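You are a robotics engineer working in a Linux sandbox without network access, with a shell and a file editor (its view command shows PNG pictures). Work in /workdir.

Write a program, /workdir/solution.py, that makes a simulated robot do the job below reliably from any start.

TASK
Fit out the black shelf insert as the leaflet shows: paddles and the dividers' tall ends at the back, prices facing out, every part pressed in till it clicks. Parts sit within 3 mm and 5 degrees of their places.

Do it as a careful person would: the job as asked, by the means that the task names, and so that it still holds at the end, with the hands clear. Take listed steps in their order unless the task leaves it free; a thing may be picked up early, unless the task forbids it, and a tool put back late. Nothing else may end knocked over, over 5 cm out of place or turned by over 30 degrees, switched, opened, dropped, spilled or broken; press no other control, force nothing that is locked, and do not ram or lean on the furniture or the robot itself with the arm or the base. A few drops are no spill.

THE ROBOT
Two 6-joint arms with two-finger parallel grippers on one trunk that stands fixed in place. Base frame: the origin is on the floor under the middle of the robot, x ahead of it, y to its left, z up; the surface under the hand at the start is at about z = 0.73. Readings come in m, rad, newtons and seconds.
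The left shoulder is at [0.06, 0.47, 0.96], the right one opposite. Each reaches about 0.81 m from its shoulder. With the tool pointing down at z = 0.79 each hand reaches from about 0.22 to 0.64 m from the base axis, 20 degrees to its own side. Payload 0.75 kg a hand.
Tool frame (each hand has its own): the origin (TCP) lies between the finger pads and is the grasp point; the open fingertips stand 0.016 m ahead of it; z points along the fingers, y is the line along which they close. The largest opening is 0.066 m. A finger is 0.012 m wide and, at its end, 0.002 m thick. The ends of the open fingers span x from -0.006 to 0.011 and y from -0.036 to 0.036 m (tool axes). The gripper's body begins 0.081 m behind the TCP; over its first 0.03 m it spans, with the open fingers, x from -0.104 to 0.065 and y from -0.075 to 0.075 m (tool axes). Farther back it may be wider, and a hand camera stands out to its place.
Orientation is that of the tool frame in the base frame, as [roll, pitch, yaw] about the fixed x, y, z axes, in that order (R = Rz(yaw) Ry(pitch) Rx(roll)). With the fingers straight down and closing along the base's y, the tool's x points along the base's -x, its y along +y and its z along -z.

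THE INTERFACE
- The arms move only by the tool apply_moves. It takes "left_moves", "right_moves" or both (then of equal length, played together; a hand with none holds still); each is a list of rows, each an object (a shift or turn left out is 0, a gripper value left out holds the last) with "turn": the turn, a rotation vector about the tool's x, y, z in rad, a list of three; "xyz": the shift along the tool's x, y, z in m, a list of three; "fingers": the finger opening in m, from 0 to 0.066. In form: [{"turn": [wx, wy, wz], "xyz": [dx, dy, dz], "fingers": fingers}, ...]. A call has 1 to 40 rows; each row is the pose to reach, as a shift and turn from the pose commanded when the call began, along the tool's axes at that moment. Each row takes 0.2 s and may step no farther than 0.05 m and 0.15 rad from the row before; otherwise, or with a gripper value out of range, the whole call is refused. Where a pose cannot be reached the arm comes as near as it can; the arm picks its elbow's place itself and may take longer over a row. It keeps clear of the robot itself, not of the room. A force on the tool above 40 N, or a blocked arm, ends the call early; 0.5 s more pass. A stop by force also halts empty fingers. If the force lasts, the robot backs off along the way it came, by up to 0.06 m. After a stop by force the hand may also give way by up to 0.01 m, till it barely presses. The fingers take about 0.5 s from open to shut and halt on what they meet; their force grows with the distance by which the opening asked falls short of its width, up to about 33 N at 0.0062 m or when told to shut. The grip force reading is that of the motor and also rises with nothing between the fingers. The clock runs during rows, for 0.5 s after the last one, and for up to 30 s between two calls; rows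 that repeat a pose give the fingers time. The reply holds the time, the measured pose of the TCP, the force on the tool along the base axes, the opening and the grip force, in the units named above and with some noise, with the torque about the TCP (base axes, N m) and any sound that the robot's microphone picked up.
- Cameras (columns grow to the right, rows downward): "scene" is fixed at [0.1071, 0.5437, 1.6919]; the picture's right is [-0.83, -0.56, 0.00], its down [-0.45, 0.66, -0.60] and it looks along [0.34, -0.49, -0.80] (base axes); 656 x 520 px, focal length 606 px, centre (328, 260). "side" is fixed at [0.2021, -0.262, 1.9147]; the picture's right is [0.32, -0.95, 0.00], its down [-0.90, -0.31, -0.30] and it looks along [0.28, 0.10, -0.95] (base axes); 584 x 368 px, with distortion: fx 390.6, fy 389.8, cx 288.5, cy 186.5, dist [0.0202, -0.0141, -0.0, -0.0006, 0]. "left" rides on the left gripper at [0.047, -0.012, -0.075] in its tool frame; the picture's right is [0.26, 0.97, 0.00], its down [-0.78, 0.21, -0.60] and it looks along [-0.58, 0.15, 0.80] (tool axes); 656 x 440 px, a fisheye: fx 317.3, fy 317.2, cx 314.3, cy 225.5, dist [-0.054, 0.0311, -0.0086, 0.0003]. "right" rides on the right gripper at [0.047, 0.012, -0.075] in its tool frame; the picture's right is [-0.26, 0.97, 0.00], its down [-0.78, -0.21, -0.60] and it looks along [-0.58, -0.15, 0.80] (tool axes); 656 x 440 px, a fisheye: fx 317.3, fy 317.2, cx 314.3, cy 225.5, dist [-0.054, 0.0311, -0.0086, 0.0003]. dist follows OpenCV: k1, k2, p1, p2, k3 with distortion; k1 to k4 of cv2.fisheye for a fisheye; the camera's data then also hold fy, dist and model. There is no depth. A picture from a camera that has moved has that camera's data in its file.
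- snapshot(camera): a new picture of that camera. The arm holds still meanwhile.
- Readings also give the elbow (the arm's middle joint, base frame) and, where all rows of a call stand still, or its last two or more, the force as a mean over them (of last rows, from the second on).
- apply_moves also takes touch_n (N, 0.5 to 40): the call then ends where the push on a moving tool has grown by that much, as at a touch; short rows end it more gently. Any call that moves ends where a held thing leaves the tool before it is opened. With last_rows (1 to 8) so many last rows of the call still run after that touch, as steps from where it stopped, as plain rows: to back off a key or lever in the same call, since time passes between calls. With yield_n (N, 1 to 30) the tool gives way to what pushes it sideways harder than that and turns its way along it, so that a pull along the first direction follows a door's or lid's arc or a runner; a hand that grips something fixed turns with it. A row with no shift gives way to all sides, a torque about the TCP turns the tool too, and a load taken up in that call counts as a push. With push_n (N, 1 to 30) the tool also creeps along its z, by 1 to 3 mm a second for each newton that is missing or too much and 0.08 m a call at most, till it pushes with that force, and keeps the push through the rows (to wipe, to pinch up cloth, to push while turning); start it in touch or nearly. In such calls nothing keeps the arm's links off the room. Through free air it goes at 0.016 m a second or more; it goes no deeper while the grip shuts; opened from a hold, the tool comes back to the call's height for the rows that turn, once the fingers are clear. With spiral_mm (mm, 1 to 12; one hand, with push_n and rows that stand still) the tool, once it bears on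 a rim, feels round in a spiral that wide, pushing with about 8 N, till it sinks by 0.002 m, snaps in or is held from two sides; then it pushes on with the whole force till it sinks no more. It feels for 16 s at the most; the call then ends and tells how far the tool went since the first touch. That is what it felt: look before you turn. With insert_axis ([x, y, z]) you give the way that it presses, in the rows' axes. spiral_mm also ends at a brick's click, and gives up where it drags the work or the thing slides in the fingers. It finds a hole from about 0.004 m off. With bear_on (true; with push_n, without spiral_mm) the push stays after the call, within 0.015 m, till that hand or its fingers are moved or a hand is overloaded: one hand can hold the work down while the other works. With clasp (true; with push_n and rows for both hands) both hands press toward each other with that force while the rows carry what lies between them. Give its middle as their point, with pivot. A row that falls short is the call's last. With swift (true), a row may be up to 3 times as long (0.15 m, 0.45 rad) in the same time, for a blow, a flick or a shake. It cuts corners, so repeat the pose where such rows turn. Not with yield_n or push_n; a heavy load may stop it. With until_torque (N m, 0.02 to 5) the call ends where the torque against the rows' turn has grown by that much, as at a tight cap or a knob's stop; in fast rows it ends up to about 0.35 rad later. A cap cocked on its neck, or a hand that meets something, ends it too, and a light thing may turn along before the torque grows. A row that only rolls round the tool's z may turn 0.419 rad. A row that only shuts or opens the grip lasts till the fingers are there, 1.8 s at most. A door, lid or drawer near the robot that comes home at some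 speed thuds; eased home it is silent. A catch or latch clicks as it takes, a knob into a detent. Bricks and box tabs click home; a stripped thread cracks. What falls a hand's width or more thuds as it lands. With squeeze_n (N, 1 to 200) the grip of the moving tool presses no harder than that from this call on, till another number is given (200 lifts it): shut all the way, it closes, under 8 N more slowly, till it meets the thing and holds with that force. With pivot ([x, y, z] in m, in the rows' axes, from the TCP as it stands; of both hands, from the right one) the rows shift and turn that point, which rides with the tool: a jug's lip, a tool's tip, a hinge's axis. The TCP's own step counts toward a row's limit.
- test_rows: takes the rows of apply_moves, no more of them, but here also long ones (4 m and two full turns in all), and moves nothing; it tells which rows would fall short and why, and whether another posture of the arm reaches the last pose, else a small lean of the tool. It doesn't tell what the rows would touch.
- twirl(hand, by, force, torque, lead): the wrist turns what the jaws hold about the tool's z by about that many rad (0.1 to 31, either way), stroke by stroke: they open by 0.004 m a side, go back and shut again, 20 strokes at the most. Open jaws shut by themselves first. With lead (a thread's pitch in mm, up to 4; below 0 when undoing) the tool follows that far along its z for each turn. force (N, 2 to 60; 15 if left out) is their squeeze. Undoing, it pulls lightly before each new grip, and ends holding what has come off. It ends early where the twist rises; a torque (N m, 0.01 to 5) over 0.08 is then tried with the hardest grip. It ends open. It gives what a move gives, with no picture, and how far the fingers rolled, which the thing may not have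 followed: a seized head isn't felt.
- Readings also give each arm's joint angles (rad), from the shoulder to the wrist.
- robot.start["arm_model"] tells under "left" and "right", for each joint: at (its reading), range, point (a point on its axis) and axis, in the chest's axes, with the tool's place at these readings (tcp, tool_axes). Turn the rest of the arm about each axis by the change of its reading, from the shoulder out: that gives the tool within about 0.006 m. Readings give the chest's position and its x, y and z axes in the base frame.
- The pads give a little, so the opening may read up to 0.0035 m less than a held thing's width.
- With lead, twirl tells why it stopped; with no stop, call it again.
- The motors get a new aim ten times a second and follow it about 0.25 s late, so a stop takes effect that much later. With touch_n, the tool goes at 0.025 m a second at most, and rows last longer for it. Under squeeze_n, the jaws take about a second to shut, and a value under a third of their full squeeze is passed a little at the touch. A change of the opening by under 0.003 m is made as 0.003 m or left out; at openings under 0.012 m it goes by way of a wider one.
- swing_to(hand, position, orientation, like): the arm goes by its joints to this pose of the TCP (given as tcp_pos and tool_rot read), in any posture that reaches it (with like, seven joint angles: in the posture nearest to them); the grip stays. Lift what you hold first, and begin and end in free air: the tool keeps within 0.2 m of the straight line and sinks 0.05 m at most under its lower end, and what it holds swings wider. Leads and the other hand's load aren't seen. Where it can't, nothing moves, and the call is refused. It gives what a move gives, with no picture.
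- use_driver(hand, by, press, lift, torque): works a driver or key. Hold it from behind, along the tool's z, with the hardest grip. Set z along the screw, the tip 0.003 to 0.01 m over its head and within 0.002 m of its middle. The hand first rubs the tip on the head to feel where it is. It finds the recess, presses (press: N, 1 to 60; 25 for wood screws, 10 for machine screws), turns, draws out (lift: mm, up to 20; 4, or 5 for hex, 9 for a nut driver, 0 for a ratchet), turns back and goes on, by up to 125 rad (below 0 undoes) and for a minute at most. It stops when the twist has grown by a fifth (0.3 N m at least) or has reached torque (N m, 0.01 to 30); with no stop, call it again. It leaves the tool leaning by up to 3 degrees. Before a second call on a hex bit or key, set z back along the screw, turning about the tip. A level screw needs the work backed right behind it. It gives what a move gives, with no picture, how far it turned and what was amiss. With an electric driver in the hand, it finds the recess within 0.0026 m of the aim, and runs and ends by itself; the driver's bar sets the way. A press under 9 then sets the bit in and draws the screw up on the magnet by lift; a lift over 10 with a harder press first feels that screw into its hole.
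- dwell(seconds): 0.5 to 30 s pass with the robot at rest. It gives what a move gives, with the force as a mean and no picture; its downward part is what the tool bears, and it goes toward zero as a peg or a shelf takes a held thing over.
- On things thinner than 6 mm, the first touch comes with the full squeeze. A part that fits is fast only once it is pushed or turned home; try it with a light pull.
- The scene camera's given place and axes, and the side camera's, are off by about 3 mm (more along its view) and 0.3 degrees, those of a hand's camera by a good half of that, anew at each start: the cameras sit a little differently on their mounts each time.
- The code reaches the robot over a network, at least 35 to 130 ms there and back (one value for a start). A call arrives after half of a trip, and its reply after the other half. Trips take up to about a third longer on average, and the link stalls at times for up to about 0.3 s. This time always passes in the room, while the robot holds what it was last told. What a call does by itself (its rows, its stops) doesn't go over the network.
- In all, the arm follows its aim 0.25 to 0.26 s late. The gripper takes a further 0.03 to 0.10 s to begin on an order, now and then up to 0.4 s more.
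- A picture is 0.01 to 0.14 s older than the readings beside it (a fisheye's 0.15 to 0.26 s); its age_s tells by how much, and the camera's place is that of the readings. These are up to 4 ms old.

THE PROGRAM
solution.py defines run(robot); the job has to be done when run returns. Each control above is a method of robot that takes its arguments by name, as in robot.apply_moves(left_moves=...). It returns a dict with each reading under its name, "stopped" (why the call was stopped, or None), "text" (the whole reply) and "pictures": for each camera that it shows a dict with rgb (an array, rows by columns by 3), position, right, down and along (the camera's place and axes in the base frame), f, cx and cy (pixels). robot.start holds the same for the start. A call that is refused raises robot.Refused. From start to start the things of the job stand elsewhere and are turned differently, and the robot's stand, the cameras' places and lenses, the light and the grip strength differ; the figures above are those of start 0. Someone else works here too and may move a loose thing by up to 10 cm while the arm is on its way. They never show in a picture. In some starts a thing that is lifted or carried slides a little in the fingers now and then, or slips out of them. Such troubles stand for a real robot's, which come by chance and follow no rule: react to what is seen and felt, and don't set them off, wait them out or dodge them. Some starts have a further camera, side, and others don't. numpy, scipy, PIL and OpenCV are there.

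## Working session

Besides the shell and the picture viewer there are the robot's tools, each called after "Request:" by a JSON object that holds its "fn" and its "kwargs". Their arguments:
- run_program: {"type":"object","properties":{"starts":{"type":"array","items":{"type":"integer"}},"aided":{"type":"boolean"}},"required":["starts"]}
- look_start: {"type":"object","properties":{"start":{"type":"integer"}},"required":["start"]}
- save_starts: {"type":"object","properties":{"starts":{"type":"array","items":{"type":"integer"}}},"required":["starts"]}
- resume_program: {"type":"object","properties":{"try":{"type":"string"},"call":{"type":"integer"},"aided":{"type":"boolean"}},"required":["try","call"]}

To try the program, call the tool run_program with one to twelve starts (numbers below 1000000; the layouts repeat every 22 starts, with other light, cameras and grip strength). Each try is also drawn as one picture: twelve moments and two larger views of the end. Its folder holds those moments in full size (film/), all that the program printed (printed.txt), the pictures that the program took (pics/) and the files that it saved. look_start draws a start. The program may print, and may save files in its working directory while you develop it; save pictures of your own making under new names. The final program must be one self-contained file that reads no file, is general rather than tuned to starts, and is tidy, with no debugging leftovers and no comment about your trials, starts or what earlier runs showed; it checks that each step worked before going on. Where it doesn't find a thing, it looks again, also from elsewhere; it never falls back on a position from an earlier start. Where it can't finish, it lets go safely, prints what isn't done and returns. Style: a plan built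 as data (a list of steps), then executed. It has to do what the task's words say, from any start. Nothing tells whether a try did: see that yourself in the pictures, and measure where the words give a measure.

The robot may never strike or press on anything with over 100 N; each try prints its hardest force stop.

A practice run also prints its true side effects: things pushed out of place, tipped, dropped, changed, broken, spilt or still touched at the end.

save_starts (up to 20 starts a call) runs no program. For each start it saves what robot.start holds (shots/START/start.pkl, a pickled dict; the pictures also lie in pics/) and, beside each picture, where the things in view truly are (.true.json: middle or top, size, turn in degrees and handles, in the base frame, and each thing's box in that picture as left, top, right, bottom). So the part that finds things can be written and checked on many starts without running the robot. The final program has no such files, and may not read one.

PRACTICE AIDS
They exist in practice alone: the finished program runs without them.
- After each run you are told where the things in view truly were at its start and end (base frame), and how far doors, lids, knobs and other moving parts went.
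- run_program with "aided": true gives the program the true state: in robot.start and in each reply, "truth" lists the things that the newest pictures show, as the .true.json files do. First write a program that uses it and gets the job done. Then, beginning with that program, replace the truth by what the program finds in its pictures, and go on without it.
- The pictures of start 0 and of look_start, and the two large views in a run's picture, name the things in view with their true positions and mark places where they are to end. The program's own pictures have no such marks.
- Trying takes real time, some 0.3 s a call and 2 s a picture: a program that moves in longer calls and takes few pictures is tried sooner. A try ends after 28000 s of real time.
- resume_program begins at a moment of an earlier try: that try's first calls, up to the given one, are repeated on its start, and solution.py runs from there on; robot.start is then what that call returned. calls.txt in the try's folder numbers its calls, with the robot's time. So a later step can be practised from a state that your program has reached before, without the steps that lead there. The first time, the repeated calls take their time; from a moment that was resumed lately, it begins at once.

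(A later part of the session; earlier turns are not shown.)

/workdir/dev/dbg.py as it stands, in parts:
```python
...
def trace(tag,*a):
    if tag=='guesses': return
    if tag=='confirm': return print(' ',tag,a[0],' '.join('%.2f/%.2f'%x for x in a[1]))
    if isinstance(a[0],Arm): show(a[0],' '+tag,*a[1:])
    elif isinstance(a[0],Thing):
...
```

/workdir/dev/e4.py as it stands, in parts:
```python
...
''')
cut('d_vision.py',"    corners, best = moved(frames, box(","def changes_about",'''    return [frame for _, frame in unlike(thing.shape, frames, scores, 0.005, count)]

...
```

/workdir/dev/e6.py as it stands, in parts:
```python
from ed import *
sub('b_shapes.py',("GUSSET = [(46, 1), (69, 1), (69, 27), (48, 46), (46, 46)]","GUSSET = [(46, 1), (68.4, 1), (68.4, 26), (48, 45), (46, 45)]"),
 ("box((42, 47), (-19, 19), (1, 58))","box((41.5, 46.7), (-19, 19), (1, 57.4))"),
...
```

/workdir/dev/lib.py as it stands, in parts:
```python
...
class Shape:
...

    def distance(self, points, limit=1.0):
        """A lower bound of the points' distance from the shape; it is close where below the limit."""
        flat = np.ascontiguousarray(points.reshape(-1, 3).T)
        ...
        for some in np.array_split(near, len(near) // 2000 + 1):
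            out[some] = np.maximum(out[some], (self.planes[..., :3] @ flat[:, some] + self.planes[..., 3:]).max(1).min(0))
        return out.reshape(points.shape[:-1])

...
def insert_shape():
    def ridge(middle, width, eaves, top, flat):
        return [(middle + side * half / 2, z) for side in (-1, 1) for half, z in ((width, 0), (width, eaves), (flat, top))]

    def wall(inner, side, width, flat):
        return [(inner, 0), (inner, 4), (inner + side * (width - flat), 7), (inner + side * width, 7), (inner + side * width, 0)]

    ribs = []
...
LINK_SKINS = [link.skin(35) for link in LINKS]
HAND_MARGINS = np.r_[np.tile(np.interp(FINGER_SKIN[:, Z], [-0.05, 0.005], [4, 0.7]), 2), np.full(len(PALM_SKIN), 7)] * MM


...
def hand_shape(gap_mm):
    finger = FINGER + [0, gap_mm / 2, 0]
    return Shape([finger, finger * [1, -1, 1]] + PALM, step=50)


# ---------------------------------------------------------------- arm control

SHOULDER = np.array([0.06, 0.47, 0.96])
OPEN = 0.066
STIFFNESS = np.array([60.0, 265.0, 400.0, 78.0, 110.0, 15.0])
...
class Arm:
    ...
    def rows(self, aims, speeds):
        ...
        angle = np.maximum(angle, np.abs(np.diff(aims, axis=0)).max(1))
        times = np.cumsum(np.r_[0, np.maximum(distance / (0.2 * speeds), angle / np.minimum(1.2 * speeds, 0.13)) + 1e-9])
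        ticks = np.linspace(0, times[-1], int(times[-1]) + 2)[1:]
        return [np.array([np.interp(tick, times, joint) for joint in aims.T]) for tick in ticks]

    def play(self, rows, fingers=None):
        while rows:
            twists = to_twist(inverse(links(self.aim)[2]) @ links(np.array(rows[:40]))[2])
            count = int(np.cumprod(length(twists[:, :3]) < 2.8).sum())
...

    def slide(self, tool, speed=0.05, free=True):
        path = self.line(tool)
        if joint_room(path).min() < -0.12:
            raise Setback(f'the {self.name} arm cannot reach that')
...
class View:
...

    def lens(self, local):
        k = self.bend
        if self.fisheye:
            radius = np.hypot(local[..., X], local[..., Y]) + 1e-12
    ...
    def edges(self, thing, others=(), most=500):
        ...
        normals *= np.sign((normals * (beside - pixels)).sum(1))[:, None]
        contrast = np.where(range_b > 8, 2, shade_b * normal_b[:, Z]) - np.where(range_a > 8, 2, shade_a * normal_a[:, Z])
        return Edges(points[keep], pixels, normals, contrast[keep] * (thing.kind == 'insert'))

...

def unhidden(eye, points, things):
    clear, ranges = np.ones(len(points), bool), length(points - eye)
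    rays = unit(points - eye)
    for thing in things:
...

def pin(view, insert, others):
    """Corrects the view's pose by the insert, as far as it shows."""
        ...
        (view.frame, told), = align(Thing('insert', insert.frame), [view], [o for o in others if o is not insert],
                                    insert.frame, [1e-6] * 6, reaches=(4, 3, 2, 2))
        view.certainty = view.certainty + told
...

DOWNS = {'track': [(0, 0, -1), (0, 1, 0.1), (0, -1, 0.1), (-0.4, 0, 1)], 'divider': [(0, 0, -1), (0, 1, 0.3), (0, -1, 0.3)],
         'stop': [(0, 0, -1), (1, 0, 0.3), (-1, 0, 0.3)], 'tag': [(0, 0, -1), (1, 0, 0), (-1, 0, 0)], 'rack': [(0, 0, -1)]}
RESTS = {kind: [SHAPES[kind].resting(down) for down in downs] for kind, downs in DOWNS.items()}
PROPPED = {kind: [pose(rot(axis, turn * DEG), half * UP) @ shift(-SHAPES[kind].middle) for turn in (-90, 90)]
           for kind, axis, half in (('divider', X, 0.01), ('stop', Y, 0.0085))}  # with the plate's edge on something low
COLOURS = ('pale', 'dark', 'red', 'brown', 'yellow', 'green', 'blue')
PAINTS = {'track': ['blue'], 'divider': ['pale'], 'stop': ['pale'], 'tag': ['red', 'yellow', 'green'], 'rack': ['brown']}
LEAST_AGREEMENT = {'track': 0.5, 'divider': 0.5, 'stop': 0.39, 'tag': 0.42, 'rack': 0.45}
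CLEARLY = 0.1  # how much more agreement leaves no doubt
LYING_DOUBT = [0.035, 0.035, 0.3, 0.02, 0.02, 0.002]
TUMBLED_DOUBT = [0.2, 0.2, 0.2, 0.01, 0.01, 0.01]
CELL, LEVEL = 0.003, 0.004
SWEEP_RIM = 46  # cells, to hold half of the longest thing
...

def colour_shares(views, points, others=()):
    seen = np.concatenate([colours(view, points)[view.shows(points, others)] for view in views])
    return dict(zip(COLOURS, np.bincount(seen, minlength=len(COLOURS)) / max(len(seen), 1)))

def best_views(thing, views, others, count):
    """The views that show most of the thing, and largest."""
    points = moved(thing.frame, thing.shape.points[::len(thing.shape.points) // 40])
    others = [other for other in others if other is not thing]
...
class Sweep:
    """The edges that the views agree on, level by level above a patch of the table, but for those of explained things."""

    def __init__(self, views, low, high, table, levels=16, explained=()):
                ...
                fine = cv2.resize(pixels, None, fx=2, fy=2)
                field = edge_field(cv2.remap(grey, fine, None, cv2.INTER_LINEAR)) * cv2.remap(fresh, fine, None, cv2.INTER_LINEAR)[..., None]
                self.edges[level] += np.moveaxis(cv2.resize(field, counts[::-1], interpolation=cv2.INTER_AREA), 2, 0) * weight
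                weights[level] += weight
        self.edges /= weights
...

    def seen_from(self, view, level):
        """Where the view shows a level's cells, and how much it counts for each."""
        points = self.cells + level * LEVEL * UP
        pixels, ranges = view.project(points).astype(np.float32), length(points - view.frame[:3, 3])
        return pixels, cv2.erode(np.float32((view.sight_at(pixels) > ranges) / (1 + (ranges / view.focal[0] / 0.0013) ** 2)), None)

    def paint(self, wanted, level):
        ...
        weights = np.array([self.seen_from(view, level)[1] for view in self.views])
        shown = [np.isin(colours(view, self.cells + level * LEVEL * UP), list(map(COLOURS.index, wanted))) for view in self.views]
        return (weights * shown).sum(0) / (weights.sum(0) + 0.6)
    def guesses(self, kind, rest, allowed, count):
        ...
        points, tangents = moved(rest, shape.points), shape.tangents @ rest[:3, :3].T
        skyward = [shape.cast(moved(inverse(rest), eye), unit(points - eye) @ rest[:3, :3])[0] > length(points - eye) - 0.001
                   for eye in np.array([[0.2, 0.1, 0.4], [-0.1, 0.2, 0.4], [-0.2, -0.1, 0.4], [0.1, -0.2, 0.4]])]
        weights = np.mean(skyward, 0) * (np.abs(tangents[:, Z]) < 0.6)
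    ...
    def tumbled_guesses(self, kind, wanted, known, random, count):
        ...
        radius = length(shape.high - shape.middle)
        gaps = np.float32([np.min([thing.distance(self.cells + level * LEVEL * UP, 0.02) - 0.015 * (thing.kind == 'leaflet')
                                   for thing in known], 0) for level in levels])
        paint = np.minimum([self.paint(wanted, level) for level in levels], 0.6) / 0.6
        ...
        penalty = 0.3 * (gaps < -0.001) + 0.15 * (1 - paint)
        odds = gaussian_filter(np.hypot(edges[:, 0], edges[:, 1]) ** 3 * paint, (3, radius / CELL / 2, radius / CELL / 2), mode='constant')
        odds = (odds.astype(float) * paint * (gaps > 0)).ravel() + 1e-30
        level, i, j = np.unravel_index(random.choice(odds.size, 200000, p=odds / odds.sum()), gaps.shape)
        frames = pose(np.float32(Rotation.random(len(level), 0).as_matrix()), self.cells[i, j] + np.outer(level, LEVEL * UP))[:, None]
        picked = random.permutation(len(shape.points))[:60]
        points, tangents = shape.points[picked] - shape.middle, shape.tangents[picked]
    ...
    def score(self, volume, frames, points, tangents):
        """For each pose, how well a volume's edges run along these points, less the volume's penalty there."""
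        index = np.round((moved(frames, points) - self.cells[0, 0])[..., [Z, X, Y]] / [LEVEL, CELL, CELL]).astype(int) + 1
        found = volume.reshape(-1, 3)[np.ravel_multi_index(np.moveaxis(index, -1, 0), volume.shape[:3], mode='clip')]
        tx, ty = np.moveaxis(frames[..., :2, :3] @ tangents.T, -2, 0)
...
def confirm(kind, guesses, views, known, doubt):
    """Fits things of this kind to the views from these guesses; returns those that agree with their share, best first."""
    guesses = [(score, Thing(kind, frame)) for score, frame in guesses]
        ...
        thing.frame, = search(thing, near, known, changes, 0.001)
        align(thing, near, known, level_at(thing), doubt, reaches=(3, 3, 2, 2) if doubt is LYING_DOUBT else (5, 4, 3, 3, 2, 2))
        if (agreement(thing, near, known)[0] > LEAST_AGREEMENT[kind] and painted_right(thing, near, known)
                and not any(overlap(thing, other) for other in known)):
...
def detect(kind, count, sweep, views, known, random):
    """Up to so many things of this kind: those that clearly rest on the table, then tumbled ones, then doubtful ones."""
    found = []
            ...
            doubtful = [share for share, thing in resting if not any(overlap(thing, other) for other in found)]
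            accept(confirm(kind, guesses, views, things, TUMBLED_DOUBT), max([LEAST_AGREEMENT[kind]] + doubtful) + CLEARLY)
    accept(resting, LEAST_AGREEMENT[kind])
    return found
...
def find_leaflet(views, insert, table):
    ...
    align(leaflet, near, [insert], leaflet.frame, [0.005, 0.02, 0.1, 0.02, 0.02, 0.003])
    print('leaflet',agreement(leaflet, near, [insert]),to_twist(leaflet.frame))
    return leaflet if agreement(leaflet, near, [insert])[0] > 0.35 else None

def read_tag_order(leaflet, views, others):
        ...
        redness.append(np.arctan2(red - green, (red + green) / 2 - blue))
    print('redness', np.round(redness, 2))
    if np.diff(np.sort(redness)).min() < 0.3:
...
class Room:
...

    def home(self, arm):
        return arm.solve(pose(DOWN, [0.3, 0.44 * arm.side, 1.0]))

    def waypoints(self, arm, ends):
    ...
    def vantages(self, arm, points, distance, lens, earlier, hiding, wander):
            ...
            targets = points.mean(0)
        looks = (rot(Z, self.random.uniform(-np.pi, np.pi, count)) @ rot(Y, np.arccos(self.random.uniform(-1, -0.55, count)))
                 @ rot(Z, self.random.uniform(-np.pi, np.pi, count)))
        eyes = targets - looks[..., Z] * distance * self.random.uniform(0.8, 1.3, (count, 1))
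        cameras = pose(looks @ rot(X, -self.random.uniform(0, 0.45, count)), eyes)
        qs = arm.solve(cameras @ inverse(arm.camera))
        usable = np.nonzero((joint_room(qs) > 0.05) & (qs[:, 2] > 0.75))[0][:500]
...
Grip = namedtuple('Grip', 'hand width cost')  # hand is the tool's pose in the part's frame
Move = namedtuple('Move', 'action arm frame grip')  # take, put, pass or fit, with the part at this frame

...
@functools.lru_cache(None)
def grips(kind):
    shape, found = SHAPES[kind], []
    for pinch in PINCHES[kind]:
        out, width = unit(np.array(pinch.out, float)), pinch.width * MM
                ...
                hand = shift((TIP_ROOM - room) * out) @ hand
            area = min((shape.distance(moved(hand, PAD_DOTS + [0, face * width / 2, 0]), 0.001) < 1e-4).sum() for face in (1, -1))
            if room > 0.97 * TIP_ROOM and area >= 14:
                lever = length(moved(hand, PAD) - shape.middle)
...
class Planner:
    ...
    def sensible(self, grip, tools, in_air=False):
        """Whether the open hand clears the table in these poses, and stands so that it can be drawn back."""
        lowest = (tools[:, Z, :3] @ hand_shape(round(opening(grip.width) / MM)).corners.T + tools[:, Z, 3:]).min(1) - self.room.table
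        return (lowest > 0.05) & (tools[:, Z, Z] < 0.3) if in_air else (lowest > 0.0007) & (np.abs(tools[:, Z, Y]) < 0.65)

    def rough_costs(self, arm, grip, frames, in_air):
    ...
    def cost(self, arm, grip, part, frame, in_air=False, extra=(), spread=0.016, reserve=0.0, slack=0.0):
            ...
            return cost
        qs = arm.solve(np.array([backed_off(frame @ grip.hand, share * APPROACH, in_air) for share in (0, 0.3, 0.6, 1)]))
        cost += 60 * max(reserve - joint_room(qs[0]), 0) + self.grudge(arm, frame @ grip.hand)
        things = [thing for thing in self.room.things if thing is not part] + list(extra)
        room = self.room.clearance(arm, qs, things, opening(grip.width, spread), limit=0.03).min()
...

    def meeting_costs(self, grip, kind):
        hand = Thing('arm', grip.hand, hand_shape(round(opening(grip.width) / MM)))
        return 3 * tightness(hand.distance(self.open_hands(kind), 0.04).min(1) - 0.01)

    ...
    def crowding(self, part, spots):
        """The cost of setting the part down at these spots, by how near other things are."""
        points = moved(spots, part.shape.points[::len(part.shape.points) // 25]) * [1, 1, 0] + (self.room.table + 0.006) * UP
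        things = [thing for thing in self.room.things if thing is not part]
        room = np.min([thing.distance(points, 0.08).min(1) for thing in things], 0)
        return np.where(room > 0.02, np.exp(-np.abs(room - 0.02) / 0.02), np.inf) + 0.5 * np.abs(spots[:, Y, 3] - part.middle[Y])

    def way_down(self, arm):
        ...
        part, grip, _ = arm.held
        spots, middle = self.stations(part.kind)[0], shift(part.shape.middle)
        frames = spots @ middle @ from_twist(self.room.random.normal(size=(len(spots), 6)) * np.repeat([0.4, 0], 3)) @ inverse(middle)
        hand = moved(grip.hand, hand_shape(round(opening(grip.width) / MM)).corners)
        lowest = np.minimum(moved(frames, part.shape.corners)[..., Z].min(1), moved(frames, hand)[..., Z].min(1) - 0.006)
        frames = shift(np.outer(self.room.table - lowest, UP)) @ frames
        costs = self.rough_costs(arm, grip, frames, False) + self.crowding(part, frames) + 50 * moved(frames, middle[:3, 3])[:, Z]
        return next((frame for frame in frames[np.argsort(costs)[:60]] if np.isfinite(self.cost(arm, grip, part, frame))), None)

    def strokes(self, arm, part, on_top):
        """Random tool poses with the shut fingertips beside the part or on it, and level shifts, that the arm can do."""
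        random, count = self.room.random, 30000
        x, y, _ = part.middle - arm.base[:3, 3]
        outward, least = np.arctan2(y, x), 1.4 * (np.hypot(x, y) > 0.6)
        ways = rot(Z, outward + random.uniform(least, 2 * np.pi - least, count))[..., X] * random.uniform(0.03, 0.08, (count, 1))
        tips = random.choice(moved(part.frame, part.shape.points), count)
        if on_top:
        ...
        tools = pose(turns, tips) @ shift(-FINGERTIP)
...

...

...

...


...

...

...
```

```bash
cd /workdir/dev; export OMP_NUM_THREADS=1; cp lib.py lib_old.py; python3 - <<'E'
from ed import *
sub('b_shapes',
('''            out[some] = np.maximum(out[some], (self.planes[..., :3] @ flat[:, some] + self.planes[..., 3:]).max(1).min(0))
''','''            heights = self.planes[..., :3] @ flat[:, some] + self.planes[..., 3:]
            out[some] = np.maximum(out[some], heights.max(1).min(0))
'''),
('''        return [(middle + side * half / 2, z) for side in (-1, 1) for half, z in ((width, 0), (width, eaves), (flat, top))]
''','''        return [(middle + side * span / 2, z) for side in (-1, 1)
                for span, z in ((width, 0), (width, eaves), (flat, top))]
'''),
('''        return [(inner, 0), (inner, 4), (inner + side * (width - flat), 7), (inner + side * width, 7), (inner + side * width, 0)]
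''','''        return [(inner + side * out, z) for out, z in ((0, 0), (0, 4), (width - flat, 7), (width, 7), (width, 0))]
'''),
('''HAND_MARGINS = np.r_[np.tile(np.interp(FINGER_SKIN[:, Z], [-0.05, 0.005], [4, 0.7]), 2), np.full(len(PALM_SKIN), 7)] * MM
''','''FINGER_MARGINS = np.interp(FINGER_SKIN[:, Z], [-0.05, 0.005], [4, 0.7])
HAND_MARGINS = np.r_[FINGER_MARGINS, FINGER_MARGINS, np.full(len(PALM_SKIN), 7)] * MM
'''),
('''    def distance(self, points, limit=1.0):
        """A lower bound''','''    def some_points(self, count):
        """About so many points along the edges."""
        return self.points[::len(self.points) // count]

    def distance(self, points, limit=1.0):
        """A lower bound'''),
('''    return Shape([finger, finger * [1, -1, 1]] + PALM, step=50)
''','''    return Shape([finger, finger * [1, -1, 1]] + PALM, step=50)


def hand_bottom(tools, gap):
    """The height of the hand's lowest corner in each of these poses."""
    return (tools[:, Z, :3] @ hand_shape(round(gap / MM)).corners.T + tools[:, Z, 3:]).min(1)
'''))
sub('c_arm',
('''        times = np.cumsum(np.r_[0, np.maximum(distance / (0.2 * speeds), angle / np.minimum(1.2 * speeds, 0.13)) + 1e-9])
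''','''        durations = np.maximum(distance / (0.2 * speeds), angle / np.minimum(1.2 * speeds, 0.13))
        times = np.cumsum(np.r_[0, durations + 1e-9])
'''),
('''    def play(self, rows, fingers=None):
''','''    def play(self, rows, fingers=None):
        """Sends these joint aims as rows, in as few calls as it can."""
'''),
('''    def slide(self, tool, speed=0.05, free=True):
''','''    def slide(self, tool, speed=0.05, free=True):
        """Moves the tool in a straight line; a move that may touch something is not free."""
'''))
sub('d_vision',
('''        contrast = np.where(range_b > 8, 2, shade_b * normal_b[:, Z]) - np.where(range_a > 8, 2, shade_a * normal_a[:, Z])
''','''        contrast = (np.where(range_b > 8, 2, shade_b * normal_b[:, Z])
                    - np.where(range_a > 8, 2, shade_a * normal_a[:, Z]))
'''),
('''    def lens(self, local):
''','''    def lens(self, local):
        """The pixels of points in the camera's frame."""
'''),
('''def unhidden(eye, points, things):
''','''def unhidden(eye, points, things):
    """Which of the points none of these things hides from the eye."""
'''))
cut('e_find','DOWNS = {','LEAST_AGREEMENT = ','''DOWNS = {'track': [(0, 0, -1), (0, 1, 0.1), (0, -1, 0.1), (-0.4, 0, 1)],
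         'divider': [(0, 0, -1), (0, 1, 0.3), (0, -1, 0.3)],
         'stop': [(0, 0, -1), (1, 0, 0.3), (-1, 0, 0.3)],
         'tag': [(0, 0, -1), (1, 0, 0), (-1, 0, 0)],
         'rack': [(0, 0, -1)]}
RESTS = {kind: [SHAPES[kind].resting(down) for down in downs] for kind, downs in DOWNS.items()}
PROPPED = {kind: [pose(rot(axis, turn * DEG), half * UP) @ shift(-SHAPES[kind].middle) for turn in (-90, 90)]
           for kind, axis, half in (('divider', X, 0.01), ('stop', Y, 0.0085))}  # the plate's edge on something low
COLOURS = ('pale', 'dark', 'red', 'brown', 'yellow', 'green', 'blue')
PAINTS = {'track': ['blue'], 'divider': ['pale'], 'stop': ['pale'], 'tag': ['red', 'yellow', 'green'],
          'rack': ['brown']}
''')
sub('e_find',
('thing.shape.points[::len(thing.shape.points) // 40]','thing.shape.some_points(40)'),
('"""The edges that the views agree on, level by level above a patch of the table, but for those of explained things."""',
 '"""The edges that the views agree on, level by level above a patch of table, but for those of explained things."""'),
('''                field = edge_field(cv2.remap(grey, fine, None, cv2.INTER_LINEAR)) * cv2.remap(fresh, fine, None, cv2.INTER_LINEAR)[..., None]
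                self.edges[level] += np.moveaxis(cv2.resize(field, counts[::-1], interpolation=cv2.INTER_AREA), 2, 0) * weight
''','''                flat, mask = (cv2.remap(image, fine, None, cv2.INTER_LINEAR) for image in (grey, fresh))
                field = cv2.resize(edge_field(flat) * mask[..., None], counts[::-1], interpolation=cv2.INTER_AREA)
                self.edges[level] += np.moveaxis(field, 2, 0) * weight
'''),
('''    def seen_from(self, view, level):
''','''    def points(self, level):
        return self.cells + level * LEVEL * UP

    def seen_from(self, view, level):
'''),
('''        points = self.cells + level * LEVEL * UP
''','''        points = self.points(level)
'''),
('''        return pixels, cv2.erode(np.float32((view.sight_at(pixels) > ranges) / (1 + (ranges / view.focal[0] / 0.0013) ** 2)), None)
''','''        weight = (view.sight_at(pixels) > ranges) / (1 + (ranges / view.focal[0] / 0.0013) ** 2)
        return pixels, cv2.erode(np.float32(weight), None)
'''),
('colours(view, self.cells + level * LEVEL * UP)','colours(view, self.points(level))'),
('''        skyward = [shape.cast(moved(inverse(rest), eye), unit(points - eye) @ rest[:3, :3])[0] > length(points - eye) - 0.001
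''','''        skyward = [unhidden(eye, points, [Thing(kind, rest)])
'''),
('''        gaps = np.float32([np.min([thing.distance(self.cells + level * LEVEL * UP, 0.02) - 0.015 * (thing.kind == 'leaflet')
''','''        gaps = np.float32([np.min([thing.distance(self.points(level), 0.02) - 0.015 * (thing.kind == 'leaflet')
'''),
('''        odds = gaussian_filter(np.hypot(edges[:, 0], edges[:, 1]) ** 3 * paint, (3, radius / CELL / 2, radius / CELL / 2), mode='constant')
''','''        spread = radius / CELL / 2
        odds = gaussian_filter(np.hypot(edges[:, 0], edges[:, 1]) ** 3 * paint, (3, spread, spread), mode='constant')
'''),
('''        frames = pose(np.float32(Rotation.random(len(level), 0).as_matrix()), self.cells[i, j] + np.outer(level, LEVEL * UP))[:, None]
''','''        middles = self.cells[i, j] + np.outer(level, LEVEL * UP)
        frames = pose(np.float32(Rotation.random(len(level), 0).as_matrix()), middles)[:, None]
'''),
('''        index = np.round((moved(frames, points) - self.cells[0, 0])[..., [Z, X, Y]] / [LEVEL, CELL, CELL]).astype(int) + 1
''','''        offsets = (moved(frames, points) - self.cells[0, 0])[..., [Z, X, Y]]
        index = np.round(offsets / [LEVEL, CELL, CELL]).astype(int) + 1
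'''),
('"""Fits things of this kind to the views from these guesses; returns those that agree with their share, best first."""',
 '"""Fits things of this kind to the views from these guesses; returns agreements and things, best first."""'),
('''        align(thing, near, known, level_at(thing), doubt, reaches=(3, 3, 2, 2) if doubt is LYING_DOUBT else (5, 4, 3, 3, 2, 2))
''','''        reaches = (3, 3, 2, 2) if doubt is LYING_DOUBT else (5, 4, 3, 3, 2, 2)
        align(thing, near, known, level_at(thing), doubt, reaches=reaches)
'''),
('"""Up to so many things of this kind: those that clearly rest on the table, then tumbled ones, then doubtful ones."""',
 '"""Up to so many things of this kind: those that clearly rest on the table, then tumbled, then doubtful ones."""'),
('''            accept(confirm(kind, guesses, views, things, TUMBLED_DOUBT), max([LEAST_AGREEMENT[kind]] + doubtful) + CLEARLY)
''','''            least = max([LEAST_AGREEMENT[kind]] + doubtful) + CLEARLY
            accept(confirm(kind, guesses, views, things, TUMBLED_DOUBT), least)
'''),
("    print('leaflet',agreement(leaflet, near, [insert]),to_twist(leaflet.frame))\n","    trace('note', 'leaflet', agreement(leaflet, near, [insert]), to_twist(leaflet.frame))\n"),
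("print('redness', ","trace('note', 'redness', "),
('''def colour_shares(views, points, others=()):
''','''def colour_shares(views, points, others=()):
    """For each colour, its share of what the views show at these points."""
'''))
sub('f_room',
('''        looks = (rot(Z, self.random.uniform(-np.pi, np.pi, count)) @ rot(Y, np.arccos(self.random.uniform(-1, -0.55, count)))
                 @ rot(Z, self.random.uniform(-np.pi, np.pi, count)))
        eyes = targets - looks[..., Z] * distance * self.random.uniform(0.8, 1.3, (count, 1))
        cameras = pose(looks @ rot(X, -self.random.uniform(0, 0.45, count)), eyes)
''','''        draw = functools.partial(self.random.uniform, size=count)
        looks = rot(Z, draw(-np.pi, np.pi)) @ rot(Y, np.arccos(draw(-1, -0.55))) @ rot(Z, draw(-np.pi, np.pi))
        eyes = targets - looks[..., Z] * distance * draw(0.8, 1.3)[:, None]
        cameras = pose(looks @ rot(X, -draw(0, 0.45)), eyes)
'''),
('''    def home(self, arm):
''','''    def home(self, arm):
        """The posture in which the arm is out of the way."""
'''))
sub('g_plan',
("# take, put, pass or fit, with the part at this frame","# the action is a method of the job; the part is at the frame"),
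('''def grips(kind):
''','''def grips(kind):
    """All the grips on a part of this kind that give the pads a fair hold."""
'''),
('''            area = min((shape.distance(moved(hand, PAD_DOTS + [0, face * width / 2, 0]), 0.001) < 1e-4).sum() for face in (1, -1))
''','''            pads = (moved(hand, PAD_DOTS + [0, face * width / 2, 0]) for face in (1, -1))
            area = min((shape.distance(pad, 0.001) < 1e-4).sum() for pad in pads)
'''),
('''        lowest = (tools[:, Z, :3] @ hand_shape(round(opening(grip.width) / MM)).corners.T + tools[:, Z, 3:]).min(1) - self.room.table
        return (lowest > 0.05) & (tools[:, Z, Z] < 0.3) if in_air else (lowest > 0.0007) & (np.abs(tools[:, Z, Y]) < 0.65)
''','''        height = hand_bottom(tools, opening(grip.width)) - self.room.table
        if in_air:
            return (height > 0.05) & (tools[:, Z, Z] < 0.3)
        return (height > 0.0007) & (np.abs(tools[:, Z, Y]) < 0.65)
'''),
('''        qs = arm.solve(np.array([backed_off(frame @ grip.hand, share * APPROACH, in_air) for share in (0, 0.3, 0.6, 1)]))
        cost += 60 * max(reserve - joint_room(qs[0]), 0) + self.grudge(arm, frame @ grip.hand)
''','''        tool = frame @ grip.hand
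        qs = arm.solve(np.array([backed_off(tool, share * APPROACH, in_air) for share in (0, 0.3, 0.6, 1)]))
        cost += 60 * max(reserve - joint_room(qs[0]), 0) + self.grudge(arm, tool)
'''),
('''        points = moved(spots, part.shape.points[::len(part.shape.points) // 25]) * [1, 1, 0] + (self.room.table + 0.006) * UP
''','''        points = moved(spots, part.shape.some_points(25)) * [1, 1, 0] + (self.room.table + 0.006) * UP
'''),
('''        return np.where(room > 0.02, np.exp(-np.abs(room - 0.02) / 0.02), np.inf) + 0.5 * np.abs(spots[:, Y, 3] - part.middle[Y])
''','''        detour = np.abs(spots[:, Y, 3] - part.middle[Y])
        return np.where(room > 0.02, np.exp(-np.abs(room - 0.02) / 0.02), np.inf) + 0.5 * detour
'''),
('''    def meeting_costs(self, grip, kind):
''','''    def meeting_costs(self, grip, kind):
        """For every grip of the other hand, a cost by how near it comes to a hand with this one."""
'''))
cut('g_plan','''        spots, middle = self.stations(part.kind)[0], shift(part.shape.middle)''','    def strokes','''        spots, middle = self.stations(part.kind)[0], shift(part.shape.middle)
        tilts = from_twist(self.room.random.normal(size=(len(spots), 6)) * np.repeat([0.4, 0], 3))
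        frames = spots @ middle @ tilts @ inverse(middle)
        lowest = np.minimum(moved(frames, part.shape.corners)[..., Z].min(1),
                            hand_bottom(frames @ grip.hand, opening(grip.width)) - 0.006)
        frames = shift(np.outer(self.room.table - lowest, UP)) @ frames
        costs = self.rough_costs(arm, grip, frames, False) + self.crowding(part, frames)
        costs += 50 * moved(frames, part.shape.middle)[:, Z]
        best = frames[np.argsort(costs)[:60]]
        return next((frame for frame in best if np.isfinite(self.cost(arm, grip, part, frame))), None)

''')
sub('g_plan',
('"""Random tool poses with the shut fingertips beside the part or on it, and level shifts, that the arm can do."""',
 '"""Random tool poses, with the shut fingertips beside the part or on it, and level shifts within reach."""'),
('''        ways = rot(Z, outward + random.uniform(least, 2 * np.pi - least, count))[..., X] * random.uniform(0.03, 0.08, (count, 1))
''','''        headings = outward + random.uniform(least, 2 * np.pi - least, count)
        ways = rot(Z, headings)[..., X] * random.uniform(0.03, 0.08, (count, 1))
'''),
('''        lowest = (tools[:, Z, :3] @ hand_shape(0).corners.T + tools[:, Z, 3:]).min(1)
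        tools[:, Z, 3] += np.maximum((tips[:, Z] if on_top else self.room.table) - lowest, 0)
''','''        tools[:, Z, 3] += np.maximum((tips[:, Z] if on_top else self.room.table) - hand_bottom(tools, 0), 0)
'''))
cut('g_plan','    def pushes(self','        for _, arm, tool, way, end in sorted','''    def pushes(self, part, on_top):
        """Strokes that should bring the part to a better place, best first: arm, tool pose, shift and part's end."""
        room, options = self.room, []
        others = [thing for thing in room.things if thing is not part]
        part = Thing(part.kind, self.grounded(part))
        low, high = room.insert.frame[:2, 3] + TABLE_EDGES
        for arm in room.arms:
            tools, ways = self.strokes(arm, part, on_top)
            if not len(tools):
                continue
            fingers = moved(tools, SHUT_FINGERS) + (-0.002 if on_top else 0.002) * UP
            error = 0.005 * np.cross(unit(ways), UP)[:, None]
            slides = np.array([pushed(part, fingers + side * error, ways, not on_top)[::6] for side in (-1, 1)])
            points = moved(slides, part.shape.some_points(40)) + 0.004 * UP
            inside = np.minimum(points[..., :2] - low, high - points[..., :2]).min((-1, -2)) - 0.02
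            gaps = np.min([inside] + [thing.distance(points, 0.08).min(-1) for thing in others], (0, 1))
            costs = np.max([self.awkwardness(part, slide[-1]) for slide in slides], 0) + 1.5 * np.exp(-gaps[-1] / 0.03)
            costs += self.grudge(arm, tools) + 0.3 * strain(joint_room(arm.solve(tools)))
            free = gaps.min(0) > np.minimum(gaps[0], 0.008) - 0.002
            options += [(costs[i], arm, tools[i], ways[i], slides[0, -1, i]) for i in np.nonzero(free)[0]]
''')
sub('g_plan',
('''        last = np.array([[self.cost(arm, grip, part, seat, spread=NARROW_SPREAD, reserve=0.05) for seat in seats] for arm, grip in holds])
''','''        last = np.array([[self.cost(arm, grip, part, seat, spread=NARROW_SPREAD, reserve=0.05) for seat in seats]
                         for arm, grip in holds])
'''),
('''        take = [] if holder else [Move('take', holds[chain[0]][0], part.frame, holds[chain[0]][1])]
        return cost, take + moves + [Move('fit', holds[chain[-1]][0], seats[last[chain[-1]].argmin()], holds[chain[-1]][1])]
''','''        take = [] if holder else [Move('take', *holds[chain[0]], part.frame)]
        return cost, take + moves + [Move('fit', *holds[chain[-1]], seats[last[chain[-1]].argmin()])]
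'''),
("'action arm frame grip'","'action arm grip frame'"),
('''            pairs[-1, :-1] = np.where([other is arm for other, _ in holds[:-1]], np.inf, np.tile(self.meeting_costs(grip, part.kind), 2))
''','''            same_arm = [other is arm for other, _ in holds[:-1]]
            pairs[-1, :-1] = np.where(same_arm, np.inf, np.tile(self.meeting_costs(grip, part.kind), 2))
'''),
('''                rise, checked[a, b, airborne] = self.check_link(part, holds[a], holds[b], frames, np.float32(costs[a]) + costs[b], airborne)
''','''                rough = np.float32(costs[a]) + costs[b]
                rise, checked[a, b, airborne] = self.check_link(part, holds[a], holds[b], frames, rough, airborne)
'''),
('''                        cost += self.cost(arm, grip, part, frames[i], in_air, bodies) - self.rough_costs(arm, grip, frames[i:i + 1], in_air)[0]
''','''                        cost += (self.cost(arm, grip, part, frames[i], in_air, bodies)
                                 - self.rough_costs(arm, grip, frames[i:i + 1], in_air)[0])
'''),
('''giver[0], frame, giver[1])''','*giver, frame)'),('taker[0], frame, taker[1])','*taker, frame)'))
sub('h_eyes',
('"""Draws the hand out of a tight place, far enough for the fingers to go to this opening; tells whether it moved."""',
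 '"""Draws the hand out of a tight place, so that the fingers can go to this opening; tells whether it moved."""'),
('''        return any(self.travel(arm, q, OPEN) for factor in (1, 1.3, 1.8)
                   for q in self.room.vantages(arm, points, factor * distance, self.lenses[arm], earlier, hiding, wander)[:3])
''','''        for factor in (1, 1.3, 1.8):
            qs = self.room.vantages(arm, points, factor * distance, self.lenses[arm], earlier, hiding, wander)
            if any(self.travel(arm, q, OPEN) for q in qs[:3]):
                return True
        return False
'''),
('''        ground = np.stack(np.meshgrid(np.arange(0.25, 0.9, cell), np.arange(-0.55, 0.55, cell), height, indexing='ij'), -1)[:, :, 0]
        patch = np.stack(np.meshgrid(*[np.arange(-50, 51) * cell] * 2, 0, indexing='ij'), -1)[:, :, 0]
''','''        ground = level_grid(np.arange(0.25, 0.9, cell), np.arange(-0.55, 0.55, cell), height)
        patch = level_grid(np.arange(-50, 51) * cell, np.arange(-50, 51) * cell, 0)
'''),
('''

class Eyes:''','''

def level_grid(xs, ys, height):
    return box(xs, ys, [height]).reshape(len(xs), len(ys), 3)


class Eyes:'''),
('''        ground = np.stack(np.meshgrid(np.arange(-0.3, 0.23, step), np.arange(-0.55, 0.56, step), 0), -1).reshape(-1, 3)
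''','''        ground = box(np.arange(-0.3, 0.23, step), np.arange(-0.55, 0.56, step), [0])
'''),
("                print(best)\n",""),
('''        unseen = [Thing('unseen', shift(np.r_[(room.insert.middle if centre is None else centre)[:2], room.table]), layer)]
''','''        centre = room.insert.middle if centre is None else centre
        unseen = [Thing('unseen', shift(np.r_[centre[:2], room.table]), layer)]
'''),
("        print(np.round(misses,1), [","        trace('note', np.round(misses,1), ["),
('''            return thing.kind in STOCK and not (thing.seated or room.holder(thing)) and length((thing.middle - centre)[:2]) < radius
''','''            free = thing.kind in STOCK and not (thing.seated or room.holder(thing))
            return free and length((thing.middle - centre)[:2]) < radius
'''),
('''        low, high = (np.clip(centre[:2] + way * (radius + 0.03), *(room.insert.frame[:2, 3] + TABLE_EDGES)) for way in (-1, 1))
''','''        edges = room.insert.frame[:2, 3] + TABLE_EDGES
        low, high = (np.clip(centre[:2] + way * (radius + 0.03), *edges) for way in (-1, 1))
'''),
('''    def find_missing(self, sweep, views, earlier):
''','''    def find_missing(self, sweep, views, earlier):
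        """Adds the things that the views show and that are not known yet."""
'''),
('''            if len(room.all_of(kind)) < count:
                room.things += detect(kind, count - len(room.all_of(kind)), sweep, views + list(earlier), known(), room.random)
''','''            lacking = count - len(room.all_of(kind))
            if lacking > 0:
                room.things += detect(kind, lacking, sweep, views + list(earlier), known(), room.random)
'''),
('''        doubts = np.r_[np.tile([0.02] * 3 + [0.06] * 3 + [0.003] * 3 + [0.003] * 3 + [0.004] * 3 + [0.002] * 3, 2), [0.05] * 4]
        whiten = [np.linalg.cholesky(np.linalg.inv(np.linalg.inv(view.certainty) + np.diag((0.6 * CAMERA_DOUBT) ** 2))).T
                  for _, _, view, _ in shots]
''','''        doubts = np.r_[ARM_DOUBT, ARM_DOUBT, [0.05] * 4]
        spreads = [np.linalg.inv(view.certainty) + np.diag((0.6 * CAMERA_DOUBT) ** 2) for _, _, view, _ in shots]
        whiten = [np.linalg.cholesky(np.linalg.inv(spread)).T for spread in spreads]
'''),
('''TABLE_GUESS = 0.73
''','''TABLE_GUESS = 0.73
ARM_DOUBT = np.repeat([0.02, 0.06, 0.003, 0.003, 0.004, 0.002], 3)  # of the joints, the camera and the shoulder
'''),
('''        fit = least_squares(lambda values: np.r_[apply(values).ravel(), values], np.zeros(40), loss='soft_l1', f_scale=2)
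''','''        fit = least_squares(lambda values: np.r_[apply(values).ravel(), values], np.zeros(len(doubts)),
                            loss='soft_l1', f_scale=2)
'''),
('''    slopes = np.dstack([cv2.Sobel(image, cv2.CV_32F, *order) / 8 * (view.sight == FREE_SIGHT) for order in ((1, 0), (0, 1))])
''','''    slopes = np.dstack([cv2.Sobel(image, cv2.CV_32F, *order) / 8 for order in ((1, 0), (0, 1))])
    slopes *= (view.sight == FREE_SIGHT)[..., None]
'''),
('''    twist = least_squares(lambda t: np.r_[(view.lens(moved(from_twist(t), local)) - best[1]).ravel(), 100 * t[:3], 1000 * t[3:]],
                          np.zeros(6)).x
    view.frame = view.frame @ inverse(from_twist(twist))
    (view.frame, told), = align(Thing('insert', insert.frame), [view], [], insert.frame, [1e-6] * 6, reaches=(6, 6, 4, 3, 3, 2, 2))
    view.certainty = view.certainty + told
    share = agreement(insert, [view], [])[0]
    print('insert',round(share,2),end='; ')
    return share > 0.5
''','''
    def misses(twist):
        return np.r_[(view.lens(moved(from_twist(twist), local)) - best[1]).ravel(), 100 * twist[:3], 1000 * twist[3:]]

    view.frame = view.frame @ inverse(from_twist(least_squares(misses, np.zeros(6)).x))
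    pin(view, insert, [], reaches=(6, 6, 4, 3, 3, 2, 2))
    return agreement(insert, [view], [])[0] > 0.5
'''))
sub('d_vision',('def pin(view, insert, others):','def pin(view, insert, others, reaches=(4, 3, 2, 2)):'),('[1e-6] * 6, reaches=(4, 3, 2, 2))','[1e-6] * 6, reaches=reaches)'))
sub('i_hands',
('thing.shape.points[::len(thing.shape.points) // 50]','thing.shape.some_points(50)'),
('''        results.append((merit, cameras[-1] @ inverse(views[-1].frame) @ part.frame, np.where(counts > 30, shares, np.nan)))
''','''        seen = cameras[-1] @ inverse(views[-1].frame) @ part.frame
        results.append((merit, seen, np.where(counts > 30, shares, np.nan)))
'''),
('''    def take(self, part, move):
''','''    def take(self, part, move):
        """Looks at the part from two sides, grips it and lifts it."""
'''),
('''    def close_on(self, arm, part, grip, in_air=False):
''','''    def close_on(self, arm, part, grip, in_air=False):
        """Brings the open fingers round the part and shuts them; their gap tells whether they hold it."""
'''),
('''    def put(self, part, move):
''','''    def put(self, part, move):
        """Sets the part down for another grip."""
'''),
('''    def hold_out(self, part, move):
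''','''    def hold_out(self, part, move):
        """Holds the part where the other hand can take it."""
'''),
('''    def take_over(self, part, move):
''','''    def take_over(self, part, move):
        """Takes the part from the other hand."""
'''))
sub('j_fit',
('"""Lowers the held part into its seat and presses it till it clicks, through the grip or else with the fingertips."""',
 '"""Lowers the held part into its seat, presses it in if the grip allows that, and lets go."""'),
('''        shares = fit_in_views(part, views, self.room.things, seat, SEATED_DOUBT,
                              changes_about(seat, yaw=(4 * DEG, DEG), x=(0.006, 0.0015), y=(0.006, 0.0015), z=(0.006, 0.003)))
''','''        changes = changes_about(seat, yaw=(4 * DEG, DEG), x=(0.006, 0.0015), y=(0.006, 0.0015), z=(0.006, 0.003))
        shares = fit_in_views(part, views, self.room.things, seat, SEATED_DOUBT, changes)
'''),
('''            usable = turns if edge is None else turns[(np.abs(turns[:, Z, X]) < 0.1) & (np.abs(turns[:, :, X] @ part.frame[:3, edge]) < 0.8)]
''','''            usable = turns
            if edge is not None:
                usable = turns[(np.abs(turns[:, Z, X]) < 0.1) & (np.abs(turns[:, :, X] @ part.frame[:3, edge]) < 0.8)]
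'''),
('''            tools = pose(usable, moved(part.frame, np.array(point) * MM) - (tips * low[..., None]).sum(1) / low.sum(1)[:, None])
''','''            contacts = (tips * low[..., None]).sum(1) / low.sum(1)[:, None]
            tools = pose(usable, moved(part.frame, np.array(point) * MM) - contacts)
'''),
('"""Brings shut fingertips over the first of these arms\' tool poses that there is a way to; returns that option."""',
 '"""Brings shut fingertips over the first of these arms\' tool poses that it can; returns that option."""'))
sub('k_job',
('''        (cost, moves), part = min(((self.planner.plan(part, seats), part) for part in parts), key=lambda option: option[0][0])
''','''        cost, moves, part = min(((*self.planner.plan(part, seats), part) for part in parts), key=lambda plan: plan[0])
'''),
('''            holder = self.room.holder(part)
            self.put_away(holder) if holder else self.nudge(part, drag_first=self.losses % 3 == 2)
''','''            if self.room.holder(part):
                self.put_away(self.room.holder(part))
            else:
                self.nudge(part, drag_first=self.losses % 3 == 2)
'''),
('''    def candidates(self, kind, lane):
''','''    def candidates(self, kind, lane):
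        """The loose parts that would suit this lane; only the held one if there is one."""
'''),
('''    def clear_hands(self):
''','''    def clear_hands(self):
        """Sets down whatever is still held and parks the arms."""
'''),
("except (Setback, self.robot.Refused) as trouble:","except (Setback, self.robot.Refused, ValueError) as trouble:"))
s=open('dbg.py').read().replace("    if tag=='guesses': return\n","    if tag=='guesses': return\n    if tag=='note': return print(*a)\n"); open('dbg.py','w').write(s)
s=open('xdrop.py').read().replace("Move('take',a,part.frame,g)","Move('take',a,g,part.frame)"); open('xdrop.py','w').write(s)
open('mk.py','w').write('''import glob,sys,os,re
os.chdir('/workdir/dev')
parts=[open(f).read().strip('\\n') for f in sorted(glob.glob('src/*.py'))]
src='\\n\\n\\n'.join(parts)+'\\n'
open('lib.py','w').write(src)
for f in sys.argv[1:]: src+='\\n\\n'+open(f).read()
if not sys.argv[1:]:
    src=re.sub(r'(?m)^ +trace\\(.*\\n','',src.replace('def trace(*what):\\n    pass\\n\\n\\n',''))
    assert 'trace' not in src
compile(src,'solution.py','exec')
open('/workdir/solution.py','w').write(src)
print(len(src.splitlines()),'lines')
''')
E
python3 mk.py; grep -n '.\{121,\}' ../solution.py; python3 mk.py dbg.py x5.py; cat t18.py | head -30
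```

```text
2414 lines
2506 lines
from t14 import *
import lib
def first(run):
    f=open(f'/workdir/runs/{run}/log.pkl','rb'); x=pickle.load(f); return x[0] if isinstance(x,list) else x
def bench(run):
    x=first(run); s=int(run.split('start')[1])%22; e=Job(Ideal(1)); T=[Thing(k,f) for k,f,c,_ in x['things']]
    e.room.insert=T[0]; e.room.things=T[:2]; views=[unpack2(v) for v in x['views']]; e.look_over=lambda *a: views
    C=[]; lib.print=lambda *a,**k: None; lib.trace=lambda t,*a: t=='confirm' and C.append(a)
    t0=time.time(); e.take_stock(); fix=shift([.59,-.02,.752])@inverse(T[0].frame); out=[]
    tr=[(NAME.get(c['name'],'tag' if 'lane tag' in c['name'] else None),np.array(c['centre']),c) for c in u.truth(s)]; used=set()
    for t in e.room.things[2:]:
        if t.kind=='leaflet': continue
        d,i=min((length(moved(fix,t.middle)-p),i) for i,(k,p,c) in enumerate(tr) if k==t.kind)
        bad=d>.008 or i in used; used.add(i)
        if bad: out.append('BAD %s %s d%.0f %s'%(t.kind,t.middle,d*1e3,getattr(t,'share','')))
    sh={k:sorted(round(float(agreement(t,best_views(t,views,e.room.things,4),e.room.things)[0]),2) for t in e.room.all_of(k)) for k in('rack','track','divider','stop')}
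    print(run,'%ds'%(time.time()-t0),'missing',e.missing(),out,'confirms',len(C),[(k[:3],[float(c[1]) for c in v][:6]) for k,v in C if k in('stop','divider')],flush=True)
if __name__=='__main__':
    for r in sys.argv[1:]: bench(r)
```

```bash
cd /workdir/dev; export OMP_NUM_THREADS=1; cat > t30.py <<'E'
from t14 import *
import t18,lib
e=job('027_start97',264); P=e.planner
for kind,x,y in (('track',0,70),('divider',0,-35),('stop',STOP_ROW,70),('tag',TAG_ROW,-70)):
    part=[t for t in e.room.all_of(kind) if not t.seated][0]; c,m=P.plan(part,seats(e,kind,x,y)); print(kind,round(c,3),[(k.action,k.arm.name,k.grip.width,k.frame[:3,3].round(3).tolist()) for k in m])
a=m[0].arm; a.held=Held(part,m[0].grip,inverse(m[0].grip.hand)); print(P.way_down(a)[:3,3]); a.held=None
print([q.round(3).tolist() for q in e.room.vantages(a,outline(part),.2,e.lenses[a],[],[],0)[:1]])
t=e.room.all_of('track')[0]; print([(a.name,tool[:3,3]) for a,tool in itertools.islice(e.touches([t for t in e.room.all_of('track') if t.seated][0]),1)])
e=job('027_start100',644); part=max([t for t in e.room.all_of('stop') if not t.seated],key=lambda t:t.middle[0])
for top in (False,True): print([x[2] for x in itertools.islice(e.planner.pushes(part,top),1)])
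t18.bench('027_start93')
e,V=load(5); v=V['cal'][3]; v.frame=v.frame@from_twist([.02,0,.01,.004,0,0]); v.certainty=np.diag(UNCALIBRATED_DOUBT**-2.); print(match_insert(v,e.room.insert,44),v.frame[:3,3])
e=Job(Ideal(3)); e.find_insert(); print(e.room.insert.frame[:3,3])
E
python3 t30.py; cp lib.py lib_new.py; cp lib_old.py lib.py; python3 t30.py; cp lib_new.py lib.py
```

```text
track 5.774 [('take', 'right', 0.006, [0.673, -0.442, 0.749]), ('hold_out', 'right', 0.006, [0.363, 0.034, 0.877]), ('take_over', 'left', 0.04, [0.363, 0.034, 0.877]), ('fit', 'left', 0.04, [0.585, 0.047, 0.753])]
divider 3.704 [('take', 'left', 0.004, [0.643, 0.439, 0.741]), ('hold_out', 'left', 0.004, [0.386, 0.021, 0.891]), ('take_over', 'right', 0.004, [0.386, 0.021, 0.891]), ('fit', 'right', 0.004, [0.585, -0.058, 0.753])]
stop 3.821 [('take', 'right', 0.009000000000000001, [0.458, -0.423, 0.739]), ('put', 'right', 0.009000000000000001, [0.347, -0.085, 0.741]), ('take', 'left', 0.058, [0.347, -0.085, 0.741]), ('fit', 'left', 0.058, [0.495, 0.047, 0.753])]
tag 0.729 [('take', 'left', 0.007, [0.393, 0.391, 0.739]), ('fit', 'left', 0.007, [0.464, -0.093, 0.753])]
[0.344 0.18  0.734]
[[-0.556, 0.594, 1.714, 0.578, 1.408, 1.401]]
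[('right', array([ 0.568, -0.094,  0.774]))]
[array([-0.033,  0.05 ,  0.   ])]
[array([-0.072, -0.03 ,  0.   ])]
027_start93 42s missing 0 [] confirms 4 [('div', [0.85, 0.83, 0.83, 0.77, 0.79, 0.73]), ('sto', [0.69, 0.6, 0.62, 0.63, 0.51, 0.53])]
True [ 0.433 -0.025  0.934]
[ 0.589 -0.022  0.752]
track 5.774 [('take', 'right', 0.006, [0.673, -0.442, 0.749]), ('hold_out', 'right', 0.006, [0.363, 0.034, 0.877]), ('take_over', 'left', 0.04, [0.363, 0.034, 0.877]), ('fit', 'left', 0.04, [0.585, 0.047, 0.753])]
divider 3.704 [('take', 'left', 0.004, [0.643, 0.439, 0.741]), ('hold_out', 'left', 0.004, [0.386, 0.021, 0.891]), ('take_over', 'right', 0.004, [0.386, 0.021, 0.891]), ('fit', 'right', 0.004, [0.585, -0.058, 0.753])]
stop 3.821 [('take', 'right', 0.009000000000000001, [0.458, -0.423, 0.739]), ('put', 'right', 0.009000000000000001, [0.347, -0.085, 0.741]), ('take', 'left', 0.058, [0.347, -0.085, 0.741]), ('fit', 'left', 0.058, [0.495, 0.047, 0.753])]
tag 0.729 [('take', 'left', 0.007, [0.393, 0.391, 0.739]), ('fit', 'left', 0.007, [0.464, -0.093, 0.753])]
[0.344 0.18  0.734]
[[-0.556, 0.594, 1.714, 0.578, 1.408, 1.401]]
[('right', array([ 0.568, -0.094,  0.774]))]
[array([-0.033,  0.05 ,  0.   ])]
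[array([-0.072, -0.03 ,  0.   ])]
027_start93 43s missing 0 [] confirms 4 [('div', [0.85, 0.83, 0.83, 0.77, 0.79, 0.73]), ('sto', [0.69, 0.6, 0.62, 0.63, 0.51, 0.53])]
True [ 0.433 -0.025  0.934]
[ 0.589 -0.022  0.752]
```

```bash
cd /workdir/dev; python3 mk.py dbg.py x5.py; rm -rf v028; cp -r src v028
```

```text
2506 lines
```

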